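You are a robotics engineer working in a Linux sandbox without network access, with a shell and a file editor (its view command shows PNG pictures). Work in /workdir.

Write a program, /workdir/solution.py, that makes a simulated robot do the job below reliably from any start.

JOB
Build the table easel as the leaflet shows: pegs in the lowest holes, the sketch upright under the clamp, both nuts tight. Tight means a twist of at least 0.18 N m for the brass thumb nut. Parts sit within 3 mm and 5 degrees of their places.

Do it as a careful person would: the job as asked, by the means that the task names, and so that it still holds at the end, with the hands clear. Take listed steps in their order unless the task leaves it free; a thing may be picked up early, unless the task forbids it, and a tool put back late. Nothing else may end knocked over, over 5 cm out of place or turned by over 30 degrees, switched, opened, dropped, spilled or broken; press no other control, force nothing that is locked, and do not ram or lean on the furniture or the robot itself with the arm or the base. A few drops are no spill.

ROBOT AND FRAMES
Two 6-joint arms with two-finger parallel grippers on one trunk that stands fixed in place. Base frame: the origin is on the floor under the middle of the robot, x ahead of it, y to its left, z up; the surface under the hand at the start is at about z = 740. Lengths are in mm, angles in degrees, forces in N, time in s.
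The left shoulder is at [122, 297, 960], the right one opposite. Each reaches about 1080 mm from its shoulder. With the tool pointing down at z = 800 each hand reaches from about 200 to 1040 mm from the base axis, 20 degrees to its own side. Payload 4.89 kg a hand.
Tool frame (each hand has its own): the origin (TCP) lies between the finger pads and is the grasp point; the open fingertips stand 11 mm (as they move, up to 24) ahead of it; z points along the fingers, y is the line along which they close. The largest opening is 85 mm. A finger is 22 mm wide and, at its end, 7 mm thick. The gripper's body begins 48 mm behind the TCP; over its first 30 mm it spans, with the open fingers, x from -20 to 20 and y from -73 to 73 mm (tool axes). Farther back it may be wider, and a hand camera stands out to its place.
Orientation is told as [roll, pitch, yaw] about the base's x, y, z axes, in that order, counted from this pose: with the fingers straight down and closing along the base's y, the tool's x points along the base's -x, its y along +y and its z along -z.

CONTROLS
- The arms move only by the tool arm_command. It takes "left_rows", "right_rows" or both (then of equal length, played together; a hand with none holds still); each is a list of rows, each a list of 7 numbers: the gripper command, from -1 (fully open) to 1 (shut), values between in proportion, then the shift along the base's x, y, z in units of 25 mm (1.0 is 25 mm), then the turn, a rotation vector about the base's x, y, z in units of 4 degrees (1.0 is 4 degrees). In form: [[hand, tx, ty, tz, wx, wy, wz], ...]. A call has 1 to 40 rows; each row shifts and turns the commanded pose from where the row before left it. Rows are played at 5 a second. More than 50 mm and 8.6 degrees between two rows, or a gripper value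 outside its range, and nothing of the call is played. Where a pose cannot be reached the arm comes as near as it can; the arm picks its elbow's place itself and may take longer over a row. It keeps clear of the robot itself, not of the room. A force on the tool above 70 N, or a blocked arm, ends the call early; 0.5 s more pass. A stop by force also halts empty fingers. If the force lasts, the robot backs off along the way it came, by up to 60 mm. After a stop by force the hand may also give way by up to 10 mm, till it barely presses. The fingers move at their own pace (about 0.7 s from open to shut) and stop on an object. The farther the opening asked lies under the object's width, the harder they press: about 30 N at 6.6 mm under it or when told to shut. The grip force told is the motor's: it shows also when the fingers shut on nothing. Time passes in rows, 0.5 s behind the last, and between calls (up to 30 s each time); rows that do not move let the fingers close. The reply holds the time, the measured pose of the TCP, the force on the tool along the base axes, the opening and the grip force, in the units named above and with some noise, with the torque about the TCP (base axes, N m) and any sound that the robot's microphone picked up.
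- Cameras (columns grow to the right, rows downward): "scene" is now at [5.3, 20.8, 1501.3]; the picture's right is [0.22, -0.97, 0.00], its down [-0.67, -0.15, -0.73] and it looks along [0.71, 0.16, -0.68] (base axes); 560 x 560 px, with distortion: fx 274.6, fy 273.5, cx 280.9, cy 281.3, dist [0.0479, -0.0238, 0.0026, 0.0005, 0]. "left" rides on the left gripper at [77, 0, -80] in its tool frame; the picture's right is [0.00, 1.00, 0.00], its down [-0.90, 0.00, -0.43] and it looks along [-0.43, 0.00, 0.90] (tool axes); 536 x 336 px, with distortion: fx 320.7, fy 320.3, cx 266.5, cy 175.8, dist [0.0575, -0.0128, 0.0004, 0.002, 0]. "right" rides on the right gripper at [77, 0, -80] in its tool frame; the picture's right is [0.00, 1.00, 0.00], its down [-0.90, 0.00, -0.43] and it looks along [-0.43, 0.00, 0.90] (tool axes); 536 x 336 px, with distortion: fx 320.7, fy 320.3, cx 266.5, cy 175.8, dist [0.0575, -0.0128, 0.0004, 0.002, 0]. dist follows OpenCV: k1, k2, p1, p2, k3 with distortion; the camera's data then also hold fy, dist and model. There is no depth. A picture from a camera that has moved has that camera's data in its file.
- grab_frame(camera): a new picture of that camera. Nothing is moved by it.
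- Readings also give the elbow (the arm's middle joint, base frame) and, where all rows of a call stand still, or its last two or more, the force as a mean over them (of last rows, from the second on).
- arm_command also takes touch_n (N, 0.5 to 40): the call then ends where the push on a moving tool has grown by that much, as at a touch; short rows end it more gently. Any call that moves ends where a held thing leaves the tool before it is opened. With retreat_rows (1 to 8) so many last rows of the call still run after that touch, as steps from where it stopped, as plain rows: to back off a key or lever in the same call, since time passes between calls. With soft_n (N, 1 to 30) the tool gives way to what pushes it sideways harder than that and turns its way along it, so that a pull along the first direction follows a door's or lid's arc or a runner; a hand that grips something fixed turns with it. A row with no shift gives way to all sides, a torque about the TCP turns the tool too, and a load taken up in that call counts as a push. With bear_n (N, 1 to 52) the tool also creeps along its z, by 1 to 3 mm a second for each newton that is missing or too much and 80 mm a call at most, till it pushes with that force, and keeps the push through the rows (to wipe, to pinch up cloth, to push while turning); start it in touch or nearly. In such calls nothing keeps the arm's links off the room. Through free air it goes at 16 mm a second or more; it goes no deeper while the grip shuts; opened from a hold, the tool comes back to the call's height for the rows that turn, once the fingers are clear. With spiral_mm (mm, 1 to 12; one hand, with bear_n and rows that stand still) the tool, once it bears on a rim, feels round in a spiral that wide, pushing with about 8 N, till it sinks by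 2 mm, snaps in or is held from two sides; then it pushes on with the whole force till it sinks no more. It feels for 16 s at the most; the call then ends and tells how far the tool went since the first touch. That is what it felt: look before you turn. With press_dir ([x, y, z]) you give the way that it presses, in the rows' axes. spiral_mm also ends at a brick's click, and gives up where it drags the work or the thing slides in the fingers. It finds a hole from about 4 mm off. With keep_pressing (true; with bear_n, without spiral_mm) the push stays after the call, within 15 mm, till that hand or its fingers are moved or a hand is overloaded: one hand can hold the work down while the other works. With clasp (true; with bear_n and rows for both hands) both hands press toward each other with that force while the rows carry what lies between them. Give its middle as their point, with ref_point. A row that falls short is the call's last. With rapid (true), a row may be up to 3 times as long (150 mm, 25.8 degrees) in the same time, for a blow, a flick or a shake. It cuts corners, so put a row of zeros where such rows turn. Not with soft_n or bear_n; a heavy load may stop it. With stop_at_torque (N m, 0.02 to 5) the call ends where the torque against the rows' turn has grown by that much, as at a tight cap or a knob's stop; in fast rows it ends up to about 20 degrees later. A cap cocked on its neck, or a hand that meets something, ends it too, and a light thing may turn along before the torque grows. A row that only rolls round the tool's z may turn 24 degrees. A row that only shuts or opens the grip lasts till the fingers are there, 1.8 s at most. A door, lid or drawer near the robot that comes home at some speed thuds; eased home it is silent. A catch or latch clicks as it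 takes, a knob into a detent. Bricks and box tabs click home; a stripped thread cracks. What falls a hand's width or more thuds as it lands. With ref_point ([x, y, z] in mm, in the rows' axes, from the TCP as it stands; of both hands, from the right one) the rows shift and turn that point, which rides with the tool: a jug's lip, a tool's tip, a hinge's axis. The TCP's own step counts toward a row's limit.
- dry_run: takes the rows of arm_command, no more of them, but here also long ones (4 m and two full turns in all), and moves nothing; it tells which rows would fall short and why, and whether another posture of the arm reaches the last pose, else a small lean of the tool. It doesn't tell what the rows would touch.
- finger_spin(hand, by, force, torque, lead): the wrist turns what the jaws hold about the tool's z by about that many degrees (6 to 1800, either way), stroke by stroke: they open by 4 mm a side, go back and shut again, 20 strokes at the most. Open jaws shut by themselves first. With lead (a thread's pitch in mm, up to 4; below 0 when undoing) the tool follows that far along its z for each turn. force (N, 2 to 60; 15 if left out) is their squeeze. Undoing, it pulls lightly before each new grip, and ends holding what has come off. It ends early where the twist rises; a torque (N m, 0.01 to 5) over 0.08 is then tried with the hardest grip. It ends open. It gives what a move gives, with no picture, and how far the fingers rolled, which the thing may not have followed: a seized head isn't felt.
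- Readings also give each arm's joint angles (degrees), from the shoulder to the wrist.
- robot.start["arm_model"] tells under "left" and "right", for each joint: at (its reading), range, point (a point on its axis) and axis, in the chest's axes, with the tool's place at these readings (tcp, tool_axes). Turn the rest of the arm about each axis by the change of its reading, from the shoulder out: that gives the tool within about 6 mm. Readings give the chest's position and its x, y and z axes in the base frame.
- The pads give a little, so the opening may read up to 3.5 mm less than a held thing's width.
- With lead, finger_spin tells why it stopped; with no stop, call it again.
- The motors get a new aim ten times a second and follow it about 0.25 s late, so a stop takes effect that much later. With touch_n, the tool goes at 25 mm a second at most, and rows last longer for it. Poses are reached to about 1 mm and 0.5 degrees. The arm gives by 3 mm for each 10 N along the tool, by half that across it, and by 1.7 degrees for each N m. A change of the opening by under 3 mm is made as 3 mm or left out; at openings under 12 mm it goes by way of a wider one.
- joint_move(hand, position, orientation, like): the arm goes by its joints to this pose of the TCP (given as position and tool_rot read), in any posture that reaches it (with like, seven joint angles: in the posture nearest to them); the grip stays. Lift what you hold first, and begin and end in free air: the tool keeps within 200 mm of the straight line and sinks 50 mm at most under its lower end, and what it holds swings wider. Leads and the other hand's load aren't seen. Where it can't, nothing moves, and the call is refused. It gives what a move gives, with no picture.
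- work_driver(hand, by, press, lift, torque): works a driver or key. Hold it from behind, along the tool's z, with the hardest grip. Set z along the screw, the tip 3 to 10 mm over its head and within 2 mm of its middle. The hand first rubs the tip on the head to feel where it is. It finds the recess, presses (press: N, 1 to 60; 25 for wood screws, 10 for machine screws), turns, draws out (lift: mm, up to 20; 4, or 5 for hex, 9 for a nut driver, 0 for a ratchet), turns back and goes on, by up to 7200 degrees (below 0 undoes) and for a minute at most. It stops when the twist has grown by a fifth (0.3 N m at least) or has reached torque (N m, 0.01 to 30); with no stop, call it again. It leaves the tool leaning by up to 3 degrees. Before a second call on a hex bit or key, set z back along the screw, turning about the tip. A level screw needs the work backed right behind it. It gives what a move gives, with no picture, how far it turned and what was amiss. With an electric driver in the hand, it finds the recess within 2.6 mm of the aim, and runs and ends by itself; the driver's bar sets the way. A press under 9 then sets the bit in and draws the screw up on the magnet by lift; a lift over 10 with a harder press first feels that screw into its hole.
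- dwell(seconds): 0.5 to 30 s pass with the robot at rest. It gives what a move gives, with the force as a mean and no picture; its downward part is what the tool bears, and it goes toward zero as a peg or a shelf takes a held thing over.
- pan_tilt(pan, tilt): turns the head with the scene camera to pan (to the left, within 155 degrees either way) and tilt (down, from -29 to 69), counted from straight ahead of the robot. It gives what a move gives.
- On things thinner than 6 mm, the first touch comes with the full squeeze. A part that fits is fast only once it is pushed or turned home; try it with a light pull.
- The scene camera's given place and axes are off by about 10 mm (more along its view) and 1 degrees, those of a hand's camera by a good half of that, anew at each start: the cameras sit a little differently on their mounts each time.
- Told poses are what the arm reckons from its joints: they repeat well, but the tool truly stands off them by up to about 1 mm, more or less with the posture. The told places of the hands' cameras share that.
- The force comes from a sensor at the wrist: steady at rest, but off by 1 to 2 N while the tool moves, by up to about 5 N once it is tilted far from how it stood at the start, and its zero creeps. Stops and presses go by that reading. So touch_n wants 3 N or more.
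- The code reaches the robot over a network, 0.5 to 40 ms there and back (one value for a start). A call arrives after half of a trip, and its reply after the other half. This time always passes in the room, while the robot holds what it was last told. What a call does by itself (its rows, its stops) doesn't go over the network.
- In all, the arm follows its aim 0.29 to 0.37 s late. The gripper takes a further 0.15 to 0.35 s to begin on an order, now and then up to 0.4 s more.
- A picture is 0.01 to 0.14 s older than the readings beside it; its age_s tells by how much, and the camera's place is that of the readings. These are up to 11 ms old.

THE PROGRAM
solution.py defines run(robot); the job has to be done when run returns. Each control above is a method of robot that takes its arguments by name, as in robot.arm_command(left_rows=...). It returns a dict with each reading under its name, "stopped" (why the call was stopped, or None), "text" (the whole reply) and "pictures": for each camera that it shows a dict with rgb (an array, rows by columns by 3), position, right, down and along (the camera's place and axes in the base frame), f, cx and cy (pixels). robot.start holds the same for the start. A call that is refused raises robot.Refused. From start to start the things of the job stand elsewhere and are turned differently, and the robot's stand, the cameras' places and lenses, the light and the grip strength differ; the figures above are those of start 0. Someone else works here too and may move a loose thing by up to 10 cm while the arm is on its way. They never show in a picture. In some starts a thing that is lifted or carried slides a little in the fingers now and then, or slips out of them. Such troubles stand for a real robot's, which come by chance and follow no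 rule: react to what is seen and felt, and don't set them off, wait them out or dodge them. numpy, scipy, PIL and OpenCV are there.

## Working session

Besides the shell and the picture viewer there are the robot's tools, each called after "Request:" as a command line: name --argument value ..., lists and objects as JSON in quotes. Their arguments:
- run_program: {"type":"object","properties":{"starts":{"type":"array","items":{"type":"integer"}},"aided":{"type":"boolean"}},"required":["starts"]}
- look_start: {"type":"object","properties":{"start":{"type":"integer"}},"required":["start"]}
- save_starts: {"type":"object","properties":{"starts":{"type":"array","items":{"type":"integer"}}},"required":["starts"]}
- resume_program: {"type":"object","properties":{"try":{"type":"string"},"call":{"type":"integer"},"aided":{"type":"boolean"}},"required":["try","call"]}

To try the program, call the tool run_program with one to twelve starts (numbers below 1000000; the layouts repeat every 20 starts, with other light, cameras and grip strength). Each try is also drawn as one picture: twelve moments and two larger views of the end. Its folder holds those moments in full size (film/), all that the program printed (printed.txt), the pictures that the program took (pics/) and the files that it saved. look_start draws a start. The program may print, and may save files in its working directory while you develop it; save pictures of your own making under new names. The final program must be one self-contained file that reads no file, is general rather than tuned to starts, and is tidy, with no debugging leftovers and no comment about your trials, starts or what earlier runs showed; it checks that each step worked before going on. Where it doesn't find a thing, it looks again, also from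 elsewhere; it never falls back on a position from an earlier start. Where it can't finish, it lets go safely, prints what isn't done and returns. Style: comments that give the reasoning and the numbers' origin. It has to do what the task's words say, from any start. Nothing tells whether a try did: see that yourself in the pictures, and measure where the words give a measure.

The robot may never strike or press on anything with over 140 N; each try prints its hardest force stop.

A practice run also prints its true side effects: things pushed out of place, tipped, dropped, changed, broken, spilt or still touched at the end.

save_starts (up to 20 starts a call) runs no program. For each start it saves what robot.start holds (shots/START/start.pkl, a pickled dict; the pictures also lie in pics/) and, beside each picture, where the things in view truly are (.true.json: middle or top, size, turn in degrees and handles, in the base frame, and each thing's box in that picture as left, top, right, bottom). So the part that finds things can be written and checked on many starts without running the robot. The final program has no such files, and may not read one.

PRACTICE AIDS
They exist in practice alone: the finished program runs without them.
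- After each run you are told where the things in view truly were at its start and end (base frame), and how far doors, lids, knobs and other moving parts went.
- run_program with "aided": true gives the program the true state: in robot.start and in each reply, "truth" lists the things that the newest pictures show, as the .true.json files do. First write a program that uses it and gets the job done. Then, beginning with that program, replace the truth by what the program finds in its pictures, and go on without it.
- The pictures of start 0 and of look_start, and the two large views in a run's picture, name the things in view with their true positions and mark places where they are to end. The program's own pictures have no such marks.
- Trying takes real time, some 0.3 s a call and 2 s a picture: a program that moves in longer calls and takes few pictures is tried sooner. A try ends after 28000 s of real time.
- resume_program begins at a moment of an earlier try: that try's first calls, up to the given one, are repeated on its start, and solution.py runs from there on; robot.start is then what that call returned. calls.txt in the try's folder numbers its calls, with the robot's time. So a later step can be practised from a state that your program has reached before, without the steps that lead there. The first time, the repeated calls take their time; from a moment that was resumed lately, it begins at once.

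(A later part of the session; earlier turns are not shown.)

```bash
cd /workdir/dev && ls -la && cat build.py && cat p1_geometry.py p2_shapes.py p3_parts.py
```

```text
total 256
drwxr-xr-x 2 agent agent  4096 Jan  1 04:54 .
drwxr-xr-x 7 agent agent  4096 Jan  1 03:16 ..
-rw-r--r-- 1 agent agent   267 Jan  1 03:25 build.py
-rw-r--r-- 1 agent agent   278 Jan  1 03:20 fixL.pkl
-rw-r--r-- 1 agent agent   794 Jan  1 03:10 geo.py
-rw-r--r-- 1 agent agent  3313 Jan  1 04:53 lay0.pkl
-rw-r--r-- 1 agent agent  3345 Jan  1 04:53 lay1.pkl
-rw-r--r-- 1 agent agent  3313 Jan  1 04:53 lay10.pkl
-rw-r--r-- 1 agent agent  3345 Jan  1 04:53 lay11.pkl
-rw-r--r-- 1 agent agent  3329 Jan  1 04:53 lay12.pkl
-rw-r--r-- 1 agent agent  3361 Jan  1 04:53 lay13.pkl
-rw-r--r-- 1 agent agent  3278 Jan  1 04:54 lay14.pkl
-rw-r--r-- 1 agent agent  3329 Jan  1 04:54 lay15.pkl
-rw-r--r-- 1 agent agent  3262 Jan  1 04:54 lay16.pkl
-rw-r--r-- 1 agent agent  3345 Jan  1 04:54 lay17.pkl
-rw-r--r-- 1 agent agent  3345 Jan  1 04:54 lay18.pkl
-rw-r--r-- 1 agent agent  3313 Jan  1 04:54 lay19.pkl
-rw-r--r-- 1 agent agent  3297 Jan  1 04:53 lay2.pkl
-rw-r--r-- 1 agent agent  3278 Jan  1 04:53 lay3.pkl
-rw-r--r-- 1 agent agent  3361 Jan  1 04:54 lay4.pkl
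-rw-r--r-- 1 agent agent  3246 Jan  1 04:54 lay5.pkl
-rw-r--r-- 1 agent agent  3377 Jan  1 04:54 lay6.pkl
-rw-r--r-- 1 agent agent  3297 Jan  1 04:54 lay7.pkl
-rw-r--r-- 1 agent agent  3297 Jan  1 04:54 lay8.pkl
-rw-r--r-- 1 agent agent  3313 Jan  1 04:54 lay9.pkl
-rw-r--r-- 1 agent agent  1622 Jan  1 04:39 layouts.py
-rw-r--r-- 1 agent agent  1366 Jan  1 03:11 lib0.py
-rw-r--r-- 1 agent agent   897 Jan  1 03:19 m1.py
-rw-r--r-- 1 agent agent  2054 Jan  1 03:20 m2.py
-rw-r--r-- 1 agent agent  2361 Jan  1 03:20 m3.py
-rw-r--r-- 1 agent agent   958 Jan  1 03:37 m4.py
-rw-r--r-- 1 agent agent  3375 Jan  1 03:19 meas.py
-rw-r--r-- 1 agent agent   862 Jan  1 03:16 mont.py
-rw-r--r-- 1 agent agent   802 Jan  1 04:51 offline.py
-rw-r--r-- 1 agent agent  1661 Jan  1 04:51 p1_geometry.py
-rw-r--r-- 1 agent agent  4782 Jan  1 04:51 p2_shapes.py
-rw-r--r-- 1 agent agent  5345 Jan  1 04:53 p3_parts.py
-rw-r--r-- 1 agent agent  7863 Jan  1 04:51 p4_fit.py
-rw-r--r-- 1 agent agent  9290 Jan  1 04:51 p5_arm.py
-rw-r--r-- 1 agent agent  6362 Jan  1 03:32 p6_room.py
-rw-r--r-- 1 agent agent 10495 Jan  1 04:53 p7_sight.py
-rw-r--r-- 1 agent agent  1028 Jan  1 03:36 t_cal.py
-rw-r--r-- 1 agent agent  1541 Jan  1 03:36 t_cal2.py
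-rw-r--r-- 1 agent agent  1774 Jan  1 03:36 t_cal3.py
-rw-r--r-- 1 agent agent  1513 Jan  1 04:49 t_col.py
-rw-r--r-- 1 agent agent  2334 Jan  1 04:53 t_find.py
-rw-r--r-- 1 agent agent   671 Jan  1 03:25 t_ik.py
-rw-r--r-- 1 agent agent   766 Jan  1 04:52 t_lab.py
-rw-r--r-- 1 agent agent  2043 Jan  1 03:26 x1.py
-rw-r--r-- 1 agent agent  2008 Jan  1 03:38 x2.py
-rw-r--r-- 1 agent agent  2591 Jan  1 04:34 x3.py
-rw-r--r-- 1 agent agent   924 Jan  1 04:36 x4.py
-rw-r--r-- 1 agent agent   917 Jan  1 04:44 x5.py
-rw-r--r-- 1 agent agent  5164 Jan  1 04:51 x_common.py
import sys,glob
parts=sorted(glob.glob('/workdir/dev/p[0-9]*_*.py'))
src=''.join(open(p).read() for p in parts)
for extra in sys.argv[1:]: src+='\n\n'+open('/workdir/dev/'+extra).read()
open('/workdir/solution.py','w').write(src)
print(len(src.splitlines()),'lines')
import copy
import itertools

import cv2
import numpy as np
from scipy import ndimage
from scipy.spatial.transform import Rotation

# ---------------------------------------------------------------------------
# Poses: 4 x 4 matrices, lengths in mm, angles in degrees.
# ---------------------------------------------------------------------------
X, Y, Z = np.eye(3)


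def unit(v):
    v = np.asarray(v, float)
    return v / np.linalg.norm(v, axis=-1, keepdims=True)


def shift(x=0.0, y=0.0, z=0.0):
    T = np.eye(4)
    T[:3, 3] = x, y, z
    return T


def turn(rotvec):
    T = np.eye(4)
    T[:3, :3] = cv2.Rodrigues(np.radians(np.asarray(rotvec, float)))[0]
    return T


def rx(a):
    return turn(X * a)


def ry(a):
    return turn(Y * a)


def rz(a):
    return turn(Z * a)


def inv(T):
    out = np.eye(4)
    out[:3, :3] = T[:3, :3].T
    out[:3, 3] = -T[:3, :3].T @ T[:3, 3]
    return out


def apply(T, points):
    return np.asarray(points, float) @ T[:3, :3].T + T[:3, 3]


def rotvec_of(T):
    return Rotation.from_matrix(T[:3, :3]).as_rotvec(degrees=True)


def twist(v):
    """The pose that shifts by v[:3] and turns by the rotation vector v[3:]."""
    T = turn(v[3:])
    T[:3, 3] = v[:3]
    return T


def untwist(T):
    return np.r_[T[:3, 3], rotvec_of(T)]


def moved(T, offset):
    """T shifted along the base's axes."""
    return shift(*offset) @ T


def gap(A, B):
    """Distance and angle between two poses."""
    d = untwist(inv(A) @ B)
    return np.linalg.norm(d[:3]), np.linalg.norm(d[3:])


def heading(v):
    return np.degrees(np.arctan2(v[1], v[0]))


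def wrap(angle):
    return (angle + 180.0) % 360.0 - 180.0


# ---------------------------------------------------------------------------
# Shapes: the edges by which a thing is seen, and the solids by which it hides
# other things and stands in the hand's way.
# ---------------------------------------------------------------------------
class Shape:
    def __init__(self):
        self.samples = []   # point, tangent, normals of the two faces at the edge, group
        self.rounds = []    # cylinders and cones, whose outline depends on the viewpoint
        self.solids = []    # (pose, half sizes) of boxes

    def edge(self, a, b, n1, n2=None, group=0, step=4.0):
        a, b = np.asarray(a, float), np.asarray(b, float)
        length = np.linalg.norm(b - a)
        n = max(3, int(length / step))
        inset = min(1.5, 0.2 * length) / length     # corners blur into the next edge
        for t in np.linspace(inset, 1 - inset, n):
            self.samples.append(np.r_[a + t * (b - a), (b - a) / length, n1, n1 if n2 is None else n2, group])

    def box(self, size, pose, skip=(), group=0):
        """A box; skip names faces or pairs of faces ("-z", "+y+z") that show no edges."""
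        half = np.asarray(size, float) / 2
        self.solids.append((pose, half))
        for i, j in ((0, 1), (0, 2), (1, 2)):
            k = 3 - i - j
            for si, sj in itertools.product((-1, 1), repeat=2):
                fi, fj = "-+"[si > 0] + "xyz"[i], "-+"[sj > 0] + "xyz"[j]
                if fi in skip or fj in skip or fi + fj in skip:
                    continue
                ends = np.zeros((2, 3))
                ends[:, i], ends[:, j], ends[:, k] = si * half[i], sj * half[j], (-half[k], half[k])
                self.edge(*apply(pose, ends), si * pose[:3, i], sj * pose[:3, j], group)

    def rim(self, pose, width, depth, group=1):
        """The rim of a square hole in the face whose outward normal is the pose's z."""
        corners = apply(pose, np.array([[-1, -1, 0], [1, -1, 0], [1, 1, 0], [-1, 1, 0]]) * [width / 2, depth / 2, 0])
        for a, b in zip(corners, np.roll(corners, -1, 0)):
            self.edge(a, b, pose[:3, 2], group=group, step=2.0)

    def ring(self, pose, diameter, outer=False, group=1):
        """A round edge in the face whose outward normal is the pose's z."""
        for a in np.linspace(0, 2 * np.pi, int(np.clip(1.6 * diameter, 16, 56)), endpoint=False):
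            out = pose[:3, :3] @ [np.cos(a), np.sin(a), 0]
            n = pose[:3, 2]
            self.samples.append(np.r_[pose[:3, 3] + out * diameter / 2, np.cross(n, out), n, out if outer else n, group])

    def round(self, pose, z0, z1, d0, d1=None, group=0):
        """The side of a cylinder or cone along the pose's z."""
        d1 = d0 if d1 is None else d1
        self.rounds.append((pose, z0, z1, d0 / 2, d1 / 2, group))

    def seen_from(self, eye):
        """Edge points, tangents and groups that face an eye given in the shape's frame."""
        if not isinstance(self.samples, np.ndarray):
            self.samples = np.array(self.samples).reshape(-1, 13)
        s = self.samples
        to_eye = unit(eye - s[:, :3])
        s = s[np.maximum((s[:, 6:9] * to_eye).sum(1), (s[:, 9:12] * to_eye).sum(1)) > 0.12]
        rows = [s[:, [0, 1, 2, 3, 4, 5, 12]]]
        for pose, z0, z1, r0, r1, group in self.rounds:
            e = apply(inv(pose), eye)
            dist = np.hypot(e[0], e[1])
            r_eye = r0 + (r1 - r0) * (e[2] - z0) / (z1 - z0)
            if dist < 1.2 * abs(r_eye) + 0.2 * abs(e[2] - z0):
                continue
            t = np.linspace(0.1, 0.9, max(4, int((z1 - z0) / 2)))[:, None]
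            for side in (-1, 1):
                a = np.arctan2(e[1], e[0]) + side * np.arccos(r_eye / dist)
                p0, p1 = apply(pose, [[r * np.cos(a), r * np.sin(a), z] for r, z in ((r0, z0), (r1, z1))])
                rows.append(np.c_[p0 + t * (p1 - p0), np.tile(unit(p1 - p0), (len(t), 1)), np.full(len(t), group)])
        rows = np.vstack(rows)
        return rows[:, :3], rows[:, 3:6], rows[:, 6].astype(int)


def hidden(points, eye, solids, grow=-0.3):
    """Which points lie behind one of the boxes, seen from the eye."""
    out = np.zeros(len(points), bool)
    for pose, half in solids:
        back = inv(pose)
        p, e = apply(back, points), apply(back, eye)
        d = e - p
        d[np.abs(d) < 1e-9] = 1e-9
        t0, t1 = (-half - grow - p) / d, (half + grow - p) / d
        near, far = np.minimum(t0, t1).max(1), np.maximum(t0, t1).min(1)
        out |= (near < far) & (far > 0) & (near < 1)
    return out


def placed(shape, pose):
    """The shape's solids at a pose."""
    return [(pose @ p, half) for p, half in shape.solids]


def corners(pose, half):
    return apply(pose, list(itertools.product(*[(-h, h) for h in half])))


# ---------------------------------------------------------------------------
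# The kit. Sizes were measured on the parts; places follow the leaflet.
# In each part's frame x runs along the easel's width, -y is the front and z is up.
# ---------------------------------------------------------------------------
SPAN = 60.0             # the uprights stand this far to each side of the middle
SOCKET_DEPTH = 35.0
POST = 235.0            # an upright's wood; its stud goes on to STUD_TIP
STUD_TIP = 257.0
LOW_HOLE = 68.0         # the lowest of three peg holes, 35 mm apart
BOARD = 12.0            # thickness of ledge, clamp and rail
LEDGE_Z = LOW_HOLE + 7  # the ledge lies on the pegs' 14 mm heads
CANVAS = np.array([178.0, 16.0, 127.0])
SOCKETS = shift(0, 28.8, 55.5) @ rx(-10)            # top of the base's block, leaning back
FEET = SOCKETS @ shift(0, 0, -SOCKET_DEPTH)         # heights on the easel count from here
RECESS = shift(82, -50, 18)
FLIP = rx(180)
ROUND = ("peg", "washer", "nut", "cup")


def base_shape():
    s = Shape()
    s.box((240, 160, 18), shift(0, 0, 9))
    s.box((190, 38, 44), SOCKETS @ shift(0, 0, -22), skip=("-z",))
    for side in (-1, 1):
        s.rim(SOCKETS @ shift(side * SPAN), 22.5, 16.5)
    s.ring(RECESS, 44.4)
    return s


def upright_shape():
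    s = Shape()
    s.box((22, 16, POST - 4), shift(0, 0, POST / 2), skip=("-z", "+z"))
    for z, up in ((0, -1), (POST, 1)):      # the ends have 2 mm chamfers
        for side in (-1, 1):
            s.edge((-9, 6 * side, z), (9, 6 * side, z), up * Z, unit((0, side, up)), step=2)
            s.edge((9 * side, -6, z), (9 * side, 6, z), up * Z, unit((side, 0, up)), step=2)
            s.edge((-11, 8 * side, z - 2 * up), (11, 8 * side, z - 2 * up), side * Y, unit((0, side, up)), step=2)
            s.edge((11 * side, -8, z - 2 * up), (11 * side, 8, z - 2 * up), side * X, unit((side, 0, up)), step=2)
    for k in range(3):
        for side in (-1, 1):
            s.ring(shift(0, 8 * side, LOW_HOLE + 35 * k) @ rx(-90 * side), 8.2)
    s.round(shift(), POST, STUD_TIP - 1, 5.6, group=2)
    s.ring(shift(0, 0, STUD_TIP), 5.0, outer=True, group=2)
    s.solids.append((shift(0, 0, (POST + STUD_TIP) / 2 - 1), np.array([2.0, 2.0, 11.5])))
    return s


def slider_shape(length):
    """Ledge or clamp; the origin is on the board's underside, between the square holes."""
    s = Shape()
    for side in (-1, 1):
        s.rim(shift(side * SPAN, 0, BOARD), 23, 17)
        s.rim(shift(side * SPAN) @ FLIP, 23, 17)
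    if length == 200:       # the ledge: one lip, on top at the front
        s.box((length, 50, BOARD), shift(0, -9, 6), skip=("-y+z",))
        s.box((length, 3.8, 5.4), shift(0, -32, 14.7), skip=("-z",))
    else:                   # the clamp: two lips underneath
        s.box((length, 50, BOARD), shift(0, -9, 6), skip=("-y-z", "+y-z"))
        for y in (-32, 14):
            s.box((length, 3.8, 5.4), shift(0, y, -2.7), skip=("+z",))
    return s


def rail_shape():
    s = Shape()
    s.box((170, 24, BOARD), shift(0, 0, 6))
    for side in (-1, 1):
        s.ring(shift(side * SPAN, 0, BOARD), 7.9)
        s.ring(shift(side * SPAN) @ FLIP, 7.9)
    return s


def turned_shape(*sections, bore=None):
    """A round part from (z0, z1, d0, d1) sections; its solids are the inscribed boxes."""
    s = Shape()
    for z0, z1, d0, d1 in sections:
        if z1 - z0 > 3:
            s.round(shift(), z0, z1, d0, d1)
        s.ring(shift(0, 0, z0) @ FLIP, d0, outer=True, group=0)
        s.ring(shift(0, 0, z1), d1, outer=True, group=0)
        for a in (0, 30, 60):
            s.solids.append((shift(0, 0, (z0 + z1) / 2) @ rz(a), np.array([0.35 * d0, 0.35 * d0, (z1 - z0) / 2])))
    if bore:
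        s.ring(shift(0, 0, sections[0][0]) @ FLIP, bore)
        s.ring(shift(0, 0, sections[-1][1]), bore)
    return s


def peg_shape():
    """The origin is at the tip of the 16 mm pin. The head's ends are rounded by 1 mm."""
    s = turned_shape((0.5, 16, 7.7, 7.7), (16.5, 47.3, 13.8, 13.8))
    return s


def cup_shape():
    """The polished wall mirrors the table, so only the rim is a dependable edge."""
    s = Shape()
    s.ring(shift(0, 0, 49.3), 48.0, outer=True)
    s.ring(shift(0, 0, 49.6), 45.0)
    for a in (0, 30, 60):
        s.solids.append((shift(0, 0, 24) @ rz(a), np.array([16.0, 16.0, 24.0])))
    return s


def plain_shape(size, lift=0.0):
    s = Shape()
    s.box(size, shift(0, 0, lift + size[2] / 2))
    return s


def leaflet_shape():
    """A card that leans back by 32 degrees, and the foot plate behind it."""
    s = Shape()
    s.box((425, 2, 312), rx(-32) @ shift(0, 1, 156), skip=("+y",))
    s.solids.append((shift(0, 75, 2), np.array([212.0, 75.0, 2.0])))
    return s


def holder_shape():
    s = plain_shape((120, 70, 8))
    s.solids.append((shift(0, 0, 15), np.array([60.0, 16.0, 15.0])))
    return s


SHAPES = {
    "base": base_shape(),
    "upright": upright_shape(),
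    "peg": peg_shape(),
    "ledge": slider_shape(200),
    "canvas": plain_shape(CANVAS),
    "clamp": slider_shape(164),
    "rail": rail_shape(),
    "washer": turned_shape((0, 2, 21, 21), bore=6.4),
    "nut": turned_shape((0, 4, 14, 14), (4, 15, 25.6, 25.6), bore=6.0),
    "cup": cup_shape(),
    "block": plain_shape((200, 100, 20)),
    "holder": holder_shape(),
    "leaflet": leaflet_shape(),
}
```

```bash
cd /workdir/dev && cat p4_fit.py p5_arm.py
```

```text
# ---------------------------------------------------------------------------
# Pictures, and fitting a shape's edges to them.
# ---------------------------------------------------------------------------
class View:
    """A hand camera's picture, with its lens and its pose."""

    def __init__(self, picture, arm):
        self.rgb = np.asarray(picture["rgb"])
        self.size = np.array(self.rgb.shape[1::-1])
        self.f = np.array([picture["f"], picture.get("fy", picture["f"])])
        self.c = np.array([picture["cx"], picture["cy"]])
        self.dist = np.asarray(picture.get("dist", np.zeros(5)), float)
        self.arm, self.tool, self.width = arm, arm.pose, arm.width
        self.hang()
        # Brightness and two colour differences. Colour weighs double: it tells things
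        # apart, while brightness also steps at shadows.
        r, g, b = np.moveaxis(cv2.GaussianBlur(self.rgb.astype(np.float32), (0, 0), 0.6), 2, 0)
        self.tones = np.dstack([(r + g + b) / 3, r - g, 0.5 * (r + g) - b])

    def hang(self):
        """Set the pose by the arm's camera mount, and mark the pixels that show the fingers.
        The camera's told place strays from the told TCP by about 2 mm, whichever way the
        hand is turned. The fingers go by the TCP, so the camera is hung on that."""
        self.pose = self.tool @ self.arm.mount
        self.blind = self.covered([(self.tool @ T, half) for T, half in finger_boxes(self.width)], 3)

    def covered(self, solids, border):
        """The pixels that the boxes cover, with a border."""
        mask = np.zeros(self.rgb.shape[:2], np.uint8)
        for solid in solids:
            points = apply(inv(self.pose), corners(*solid))
            if points[:, 2].min() > 10:
                cv2.fillConvexPoly(mask, cv2.convexHull(self.pixels(points).astype(np.int32)), 1)
        return cv2.dilate(mask, np.ones((2 * border + 1,) * 2, np.uint8)) > 0

    def tints(self):
        """Logarithms of red over green, blue over green and green. A camera's colour cast
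        and gain only add a constant to each."""
        r, g, b = np.moveaxis(np.log(cv2.GaussianBlur(self.rgb.astype(np.float32), (0, 0), 0.8) + 4), 2, 0)
        return np.dstack([r - g, b - g, g])

    def pixels(self, in_camera):
        x, y = (in_camera[:, :2] / np.maximum(in_camera[:, 2:], 1.0)).T
        k1, k2, p1, p2, k3 = self.dist
        r2 = np.minimum(x * x + y * y, 2.5)
        radial = 1 + r2 * (k1 + r2 * (k2 + r2 * k3))
        return np.c_[x * radial + 2 * p1 * x * y + p2 * (r2 + 2 * x * x),
                     y * radial + p1 * (r2 + 2 * y * y) + 2 * p2 * x * y] * self.f + self.c

    def project(self, points):
        return self.pixels(apply(inv(self.pose), np.reshape(points, (-1, 3))))

    def shows(self, uv, border=3):
        ok = ((uv > border) & (uv < self.size - 1 - border)).all(1)
        ok[ok] = ~self.blind[uv[ok, 1].round().astype(int), uv[ok, 0].round().astype(int)]
        return ok

    def rays(self, uv):
        lens = np.array([[self.f[0], 0, self.c[0]], [0, self.f[1], self.c[1]], [0, 0, 1]])
        p = cv2.undistortPoints(np.reshape(uv, (-1, 1, 2)).astype(float), lens, self.dist).reshape(-1, 2)
        return unit(np.c_[p, np.ones(len(p))] @ self.pose[:3, :3].T)

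    def at_height(self, uv, z):
        rays = self.rays(uv)
        return self.pose[:3, 3] + rays * ((z - self.pose[2, 3]) / rays[:, 2:])

    def steps(self, uv, normal, reach):
        """The steepness of the picture along each normal, every half pixel."""
        offsets = np.arange(-reach - 1, reach + 1.01, 0.5)
        tangent = normal[:, ::-1] * [-1, 1]
        profile = 0
        for side in (-1.2, 0, 1.2):
            grid = (uv + side * tangent)[:, None] + offsets[:, None] * normal[:, None]
            profile = profile + cv2.remap(self.tones, grid.astype(np.float32), None, cv2.INTER_CUBIC,
                                          borderMode=cv2.BORDER_REPLICATE) / 3
        return offsets[2:-2], np.linalg.norm(profile[:, 4:] - profile[:, :-4], axis=2) / 2


class Trace:
    """The edge points of one shape in one picture, each with the steps found near it."""
    FAINT = 2.5     # grey levels a pixel: wood grain and the cameras' noise stay under this

    def __init__(self, view, shape, in_camera, screens=(), groups=None):
        self.view = view
        eye = inv(in_camera)[:3, 3]
        points, tangents, group = shape.seen_from(eye)
        cam = apply(in_camera, points)
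        uv = view.pixels(cam)
        along = view.pixels(apply(in_camera, points + 0.5 * tangents)) - uv
        keep = (cam[:, 2] > 30) & view.shows(uv) & (np.linalg.norm(along, axis=1) * cam[:, 2] > 0.15 * view.f[0])
        if groups is not None:
            keep &= np.isin(group, groups)
        keep[keep] = ~hidden(points[keep], eye, shape.solids)
        keep[keep] = ~hidden(apply(view.pose, cam[keep]), view.pose[:3, 3], screens, 0.8)
        self.points, self.uv, self.group = points[keep], uv[keep], group[keep]
        self.normal = unit(along[keep])[:, ::-1] * [-1, 1]

    def search(self, reach):
        """Keep the three steepest steps within reach of each point."""
        self.found = np.full((len(self.uv), 3), 1e3)
        self.steep = np.zeros((len(self.uv), 3))
        if len(self.uv):
            offsets, s = self.view.steps(self.uv, self.normal, reach)
            a, b, c = s[:, :-2], s[:, 1:-1], s[:, 2:]
            peaks = np.where((b >= a) & (b > c) & (b > self.FAINT), b, 0)
            where = offsets[1:-1] + 0.25 * (a - c) / np.minimum(a - 2 * b + c, -1e-6)
            best = np.argsort(-peaks, 1)[:, :3]
            self.steep = np.take_along_axis(peaks, best, 1)
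            self.found = np.where(self.steep > 0, np.take_along_axis(where, best, 1), 1e3)
        return self

    def across(self, in_camera):
        return ((self.view.pixels(apply(in_camera, self.points)) - self.uv) * self.normal).sum(1)

    def match(self, across, scale):
        """Each point's distance to its likeliest step, and a weight that discounts strays."""
        miss = self.found - across[:, None]
        weight = self.steep / (self.steep + 8) / (1 + (miss / scale) ** 2) ** 2
        best = weight.argmax(1)[:, None]
        return np.take_along_axis(miss, best, 1)[:, 0], np.take_along_axis(weight, best, 1)[:, 0]


def adjust(sightings, poses, sigma, reaches=(8, 4, 2.5)):
    """Fit parameters so that shapes meet the edges in pictures.

    sightings: (view, shape, screens, groups) each; poses(x): each shape's pose in its
    camera's frame; sigma: how far each parameter may be off beforehand.
    Returns the parameters, their covariance and the last traces with their misses.
    """
    sigma = np.asarray(sigma, float)
    x = np.zeros(len(sigma))
    for reach in reaches:
        traces = [Trace(view, shape, T, screens, groups).search(reach)
                  for (view, shape, screens, groups), T in zip(sightings, poses(x))]

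        def across(at):
            return [t.across(T) for t, T in zip(traces, poses(at))]

        start, x0 = np.concatenate(across(x)), x.copy()
        slope = np.array([(np.concatenate(across(x + 0.01 * e)) - start) / 0.01 for e in np.eye(len(x))]).T
        cuts = np.cumsum([len(t.uv) for t in traces])[:-1]
        for scale in np.geomspace(0.8 * reach, 0.25 * reach, 6):
            now = np.split(start + slope @ (x - x0), cuts)
            miss, weight = map(np.concatenate, zip(*[t.match(a, scale) for t, a in zip(traces, now)]))
            # Neighbouring points share their errors, so each counts as good to 1 px only.
            normal = slope.T @ (slope * weight[:, None]) + np.diag(sigma ** -2)
            x = x + np.linalg.solve(normal, slope.T @ (weight * miss) - x / sigma ** 2)
    for t, a in zip(traces, across(x)):
        t.miss = t.match(a, 1.0)[0]
    return x, np.linalg.inv(normal), traces


# ---------------------------------------------------------------------------
# One arm: its kinematics, the room it takes, and its moves.
# ---------------------------------------------------------------------------
DOWN = np.diag([-1.0, 1.0, -1.0, 1.0])      # the tool at roll = pitch = yaw = 0
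CAMERA = shift(77, 0, -80)                  # the hand camera's mount in the tool frame
CAMERA[:3, :3] = np.array([Y, unit((-0.903, 0, -0.43)), unit((-0.43, 0, 0.903))]).T


class Trouble(Exception):
    """A step did not work out; the text says how."""


def tip_reach(width):
    """How far the fingertips stand ahead of the TCP: 11 mm open, 24 mm nearly shut,
    swinging on 57 mm links in between."""
    return 24 - 57 + np.sqrt(57 ** 2 - (width / 2 - 6.3) ** 2)


def finger_boxes(width):
    """Pad, finger and knuckle on each side, as boxes in the tool frame."""
    tip, y = tip_reach(width), width / 2
    return [(shift(0, side * (y + dy), tip + dz), np.array(half)) for side in (-1, 1)
            for dy, dz, half in ((3.7, -19, (11, 3.7, 19)), (10, -22, (8, 4, 17)), (16, -53, (18, 16, 18)))]


def pad_shape(width):
    """The edges of the finger pads' inner faces, short of their rounded corners."""
    s, tip = Shape(), tip_reach(width)
    for side in (-1, 1):
        y = side * (width / 2 + 0.1)
        for x in (-11, 11):
            s.edge((x, y, tip - 32), (x, y, tip - 4), -side * Y, step=1.5)
        s.edge((-8, y, tip), (8, y, tip), -side * Y, step=1.5)
        s.edge((11, y + side * 1.0, tip - 1.2), (11, y + side * 6.2, tip - 1.2), X, step=0.5)
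    return s


def hand_balls(width):
    """The gripper as balls (x, y, z, radius) in the tool frame."""
    tip, y = tip_reach(width), width / 2
    balls = [(0, 0, -68, 22), (0, 0, -108, 40), (0, 0, -140, 42), (0, 0, -185, 42),   # body and flange
             (-42, 0, -88, 17), (-42, 0, -106, 17), (55, 0, -100, 10), (81, 0, -89, 20)]  # boxes, camera
    for side in (-1, 1):
        balls += [(x, side * (y + 3.5), tip - back, 3.5) for x in (-7.5, 0, 7.5) for back in (3.5, 12, 22)]
        balls += [(0, side * (y + 8), tip - 14, 7), (0, side * (y + 8), tip - 26, 8), (0, side * 25, -68, 21)]
        for x in (-7, 7):
            balls += [(x, side * (y + 14), tip - 46, 12), (x, side * (38 + 0.28 * width), -50 - 0.1 * width, 12),
                      (x, side * (46 + 0.17 * width), -66 - 0.12 * width, 12)]
    return np.array(balls)


def between(A, B, step=25.0, angle=7.0, spin=0):
    """Poses from A (left out) to B: the TCP goes straight, the tool's axis swings the short
    way, and the tool rolls about that axis, by spin whole turns more than it must."""
    axis = np.cross(A[:3, 2], B[:3, 2])
    swing = np.degrees(np.arctan2(np.linalg.norm(axis), A[:3, 2] @ B[:3, 2]))
    axis = axis / (np.linalg.norm(axis) + 1e-12)
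    roll = heading((inv(turn(axis * swing) @ A) @ B)[:3, 0]) + 360 * spin
    n = max(1, int(np.ceil(max(np.linalg.norm(B[:3, 3] - A[:3, 3]) / step, np.hypot(swing, roll) / angle))))
    poses = []
    for t in np.arange(1, n + 1) / n:
        T = turn(axis * swing * t) @ A @ rz(roll * t)
        T[:3, 3] = (1 - t) * A[:3, 3] + t * B[:3, 3]
        poses.append(T)
    return poses


def angle_about(axis, a, b):
    a, b = a - axis * (a @ axis), b - axis * (b @ axis)
    return np.degrees(np.arctan2(axis @ np.cross(a, b), a @ b))


class Arm:
    def __init__(self, robot, side):
        self.robot, self.side = robot, side
        self.sign = 1 if side == "left" else -1
        model = robot.start["arm_model"][side]
        chest = shift(*robot.start["chest position"])
        chest[:3, :3] = np.array(robot.start["chest axes"]).T
        used = [0, 1, 3, 4, 5, 6]       # the model's third joint is a fixed dummy
        self.at = np.array(model["at"])[used]
        self.range = np.array(model["range"])[used]
        self.points = apply(chest, np.array(model["point"])[used])
        self.axes = unit(np.array(model["axis"])[used] @ chest[:3, :3].T)
        self.tool = shift(*model["tcp"])
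        self.tool[:3, :3] = np.array(model["tool_axes"]).T
        self.tool = chest @ self.tool
        self.mount = CAMERA             # the camera's pose in the tool frame, until it is measured
        self.teal = None                # the tints of the table top in this camera
        self.opening = 85.0             # as asked for
        self.load = None                # the thing in the fingers
        self.read(robot.start)
        self.aim = self.pose

    def read(self, reply):
        self.reply = reply
        self.pose = Rotation.from_euler("xyz", reply[self.side + "_tool_rot"], degrees=True).as_rotvec(degrees=True)
        self.pose = shift(*reply[self.side + "_position"]) @ turn(self.pose) @ DOWN
        self.force = np.array(reply[self.side + "_contact_force"], float)
        self.torque = np.array(reply[self.side + "_ft_torque"], float)
        self.width = float(reply[self.side + "_width"])
        self.squeeze = float(reply[self.side + "_gripper_force"])
        return reply

    def posture(self, T):
        """Joint angles for a tool pose, with the elbow and wrist bent as at the start, and
        the points along the arm; None where the pose is out of reach."""
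        up, lift, _, _, cross, roll = self.axes
        p = self.points
        wrist0 = p[5] + roll * ((p[4] - p[5]) @ roll)       # where the last two axes meet
        wrist = apply(T @ inv(self.tool), wrist0)
        offset, out = (wrist0 - p[0]) @ lift, (wrist - p[0])[:2]
        if np.linalg.norm(out) < abs(offset) + 80:
            return None
        pan = (heading(out) + np.degrees(np.arccos(offset / np.linalg.norm(out))) - heading(lift)) * up[2]
        swivel = shift(*p[0]) @ turn(up * pan) @ shift(*-p[0])
        T, wrist = inv(swivel) @ T, apply(inv(swivel), wrist)
        z0, z = self.tool[:3, 2], T[:3, 2]
        if abs(z @ lift) > 0.94:        # within 20 degrees of the wrist's singular pose
            return None
        pitch = angle_about(lift, np.cross(lift, z0), np.cross(lift, z))
        tilt = turn(lift * pitch)
        bend = angle_about(cross, z0, tilt[:3, :3].T @ z)
        spin = angle_about(roll, self.tool[:3, 0], (tilt @ turn(cross * bend))[:3, :3].T @ T[:3, 0])
        fore_end = wrist + apply(tilt, p[3] - wrist0)
        upper, fore, span = (v - lift * (v @ lift) for v in (p[2] - p[1], p[3] - p[2], fore_end - p[1]))
        a, b, c = (np.linalg.norm(v) for v in (upper, fore, span))
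        if not abs(a - b) < c < a + b:
            return None
        elbow = np.degrees(np.arccos((c * c - a * a - b * b) / (2 * a * b))) - angle_about(lift, upper, fore)
        shoulder = angle_about(lift, upper + apply(turn(lift * elbow), fore), span)
        change = np.array([pan, shoulder, elbow, (pitch - shoulder - elbow) * (self.axes[3] @ lift), bend, spin])
        middle = self.range.mean(1)
        q = middle + wrap(self.at + change - middle)
        knee = p[1] + apply(turn(lift * shoulder), p[2] - p[1])
        chain = [knee + lift * ((p[3] - p[2]) @ lift), fore_end, wrist + apply(tilt, p[4] - wrist0), wrist]
        return q, apply(swivel, chain)

    def slack(self, q):
        """Degrees left to the nearest joint stop. A straight elbow counts as one from 12
        degrees before: there the model's 6 mm of doubt matter."""
        return min((q - self.range[:, 0] - [0, 0, 10, 0, 0, 0]).min(), (self.range[:, 1] - q).min())

    def balls(self, T, width, chain):
        """Hand, wrist and forearm as balls in the base frame."""
        hand = hand_balls(width)
        links = [np.c_[np.linspace(a, b, n), np.full(n, 52.0)]
                 for a, b, n in zip(chain, chain[1:], (8, 3, 3))]
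        return np.vstack([np.c_[apply(T, hand[:, :3]), hand[:, 3]]] + links)

    def rows(self, poses):
        rows, last = [], self.aim
        for T in poses:
            rows.append([1 - self.opening / 42.5, *(T[:3, 3] - last[:3, 3]) / 25, *rotvec_of(T @ inv(last)) / 4])
            last = T
        return [[float(v) for v in row] for row in rows]

    def play(self, poses, **options):
        """Run through the poses; returns why the arm stopped early, or None."""
        for i in range(0, len(poses), 40):
            chunk = poses[i:i + 40]
            reply = self.read(self.robot.arm_command(**{self.side + "_rows": self.rows(chunk)}, **options))
            self.aim = chunk[-1]
            # A push bends the arm by up to 0.3 mm a newton; any more is a shortfall.
            off, askew = gap(self.aim, self.pose)
            short = off > 6 + 0.35 * np.linalg.norm(self.force) or askew > 4
            if reply["stopped"] or short or "bear_n" in options:
                self.aim = self.pose
            if reply["stopped"] or (short and "bear_n" not in options):
                return reply["stopped"] or "the arm fell short"
        return None

    def line(self, T, step=25.0, rest=0, **options):
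        """Go straight to T, then stand for some rows, which gives a mean force."""
        return self.play(between(self.aim, T, step) + [T] * rest, **options)

    def jaws(self, opening):
        self.opening = float(np.clip(opening, 0, 85))
        self.play([self.aim] * 3)

    def look(self):
        return View(self.robot.grab_frame(camera=self.side)["pictures"][self.side], self)
```

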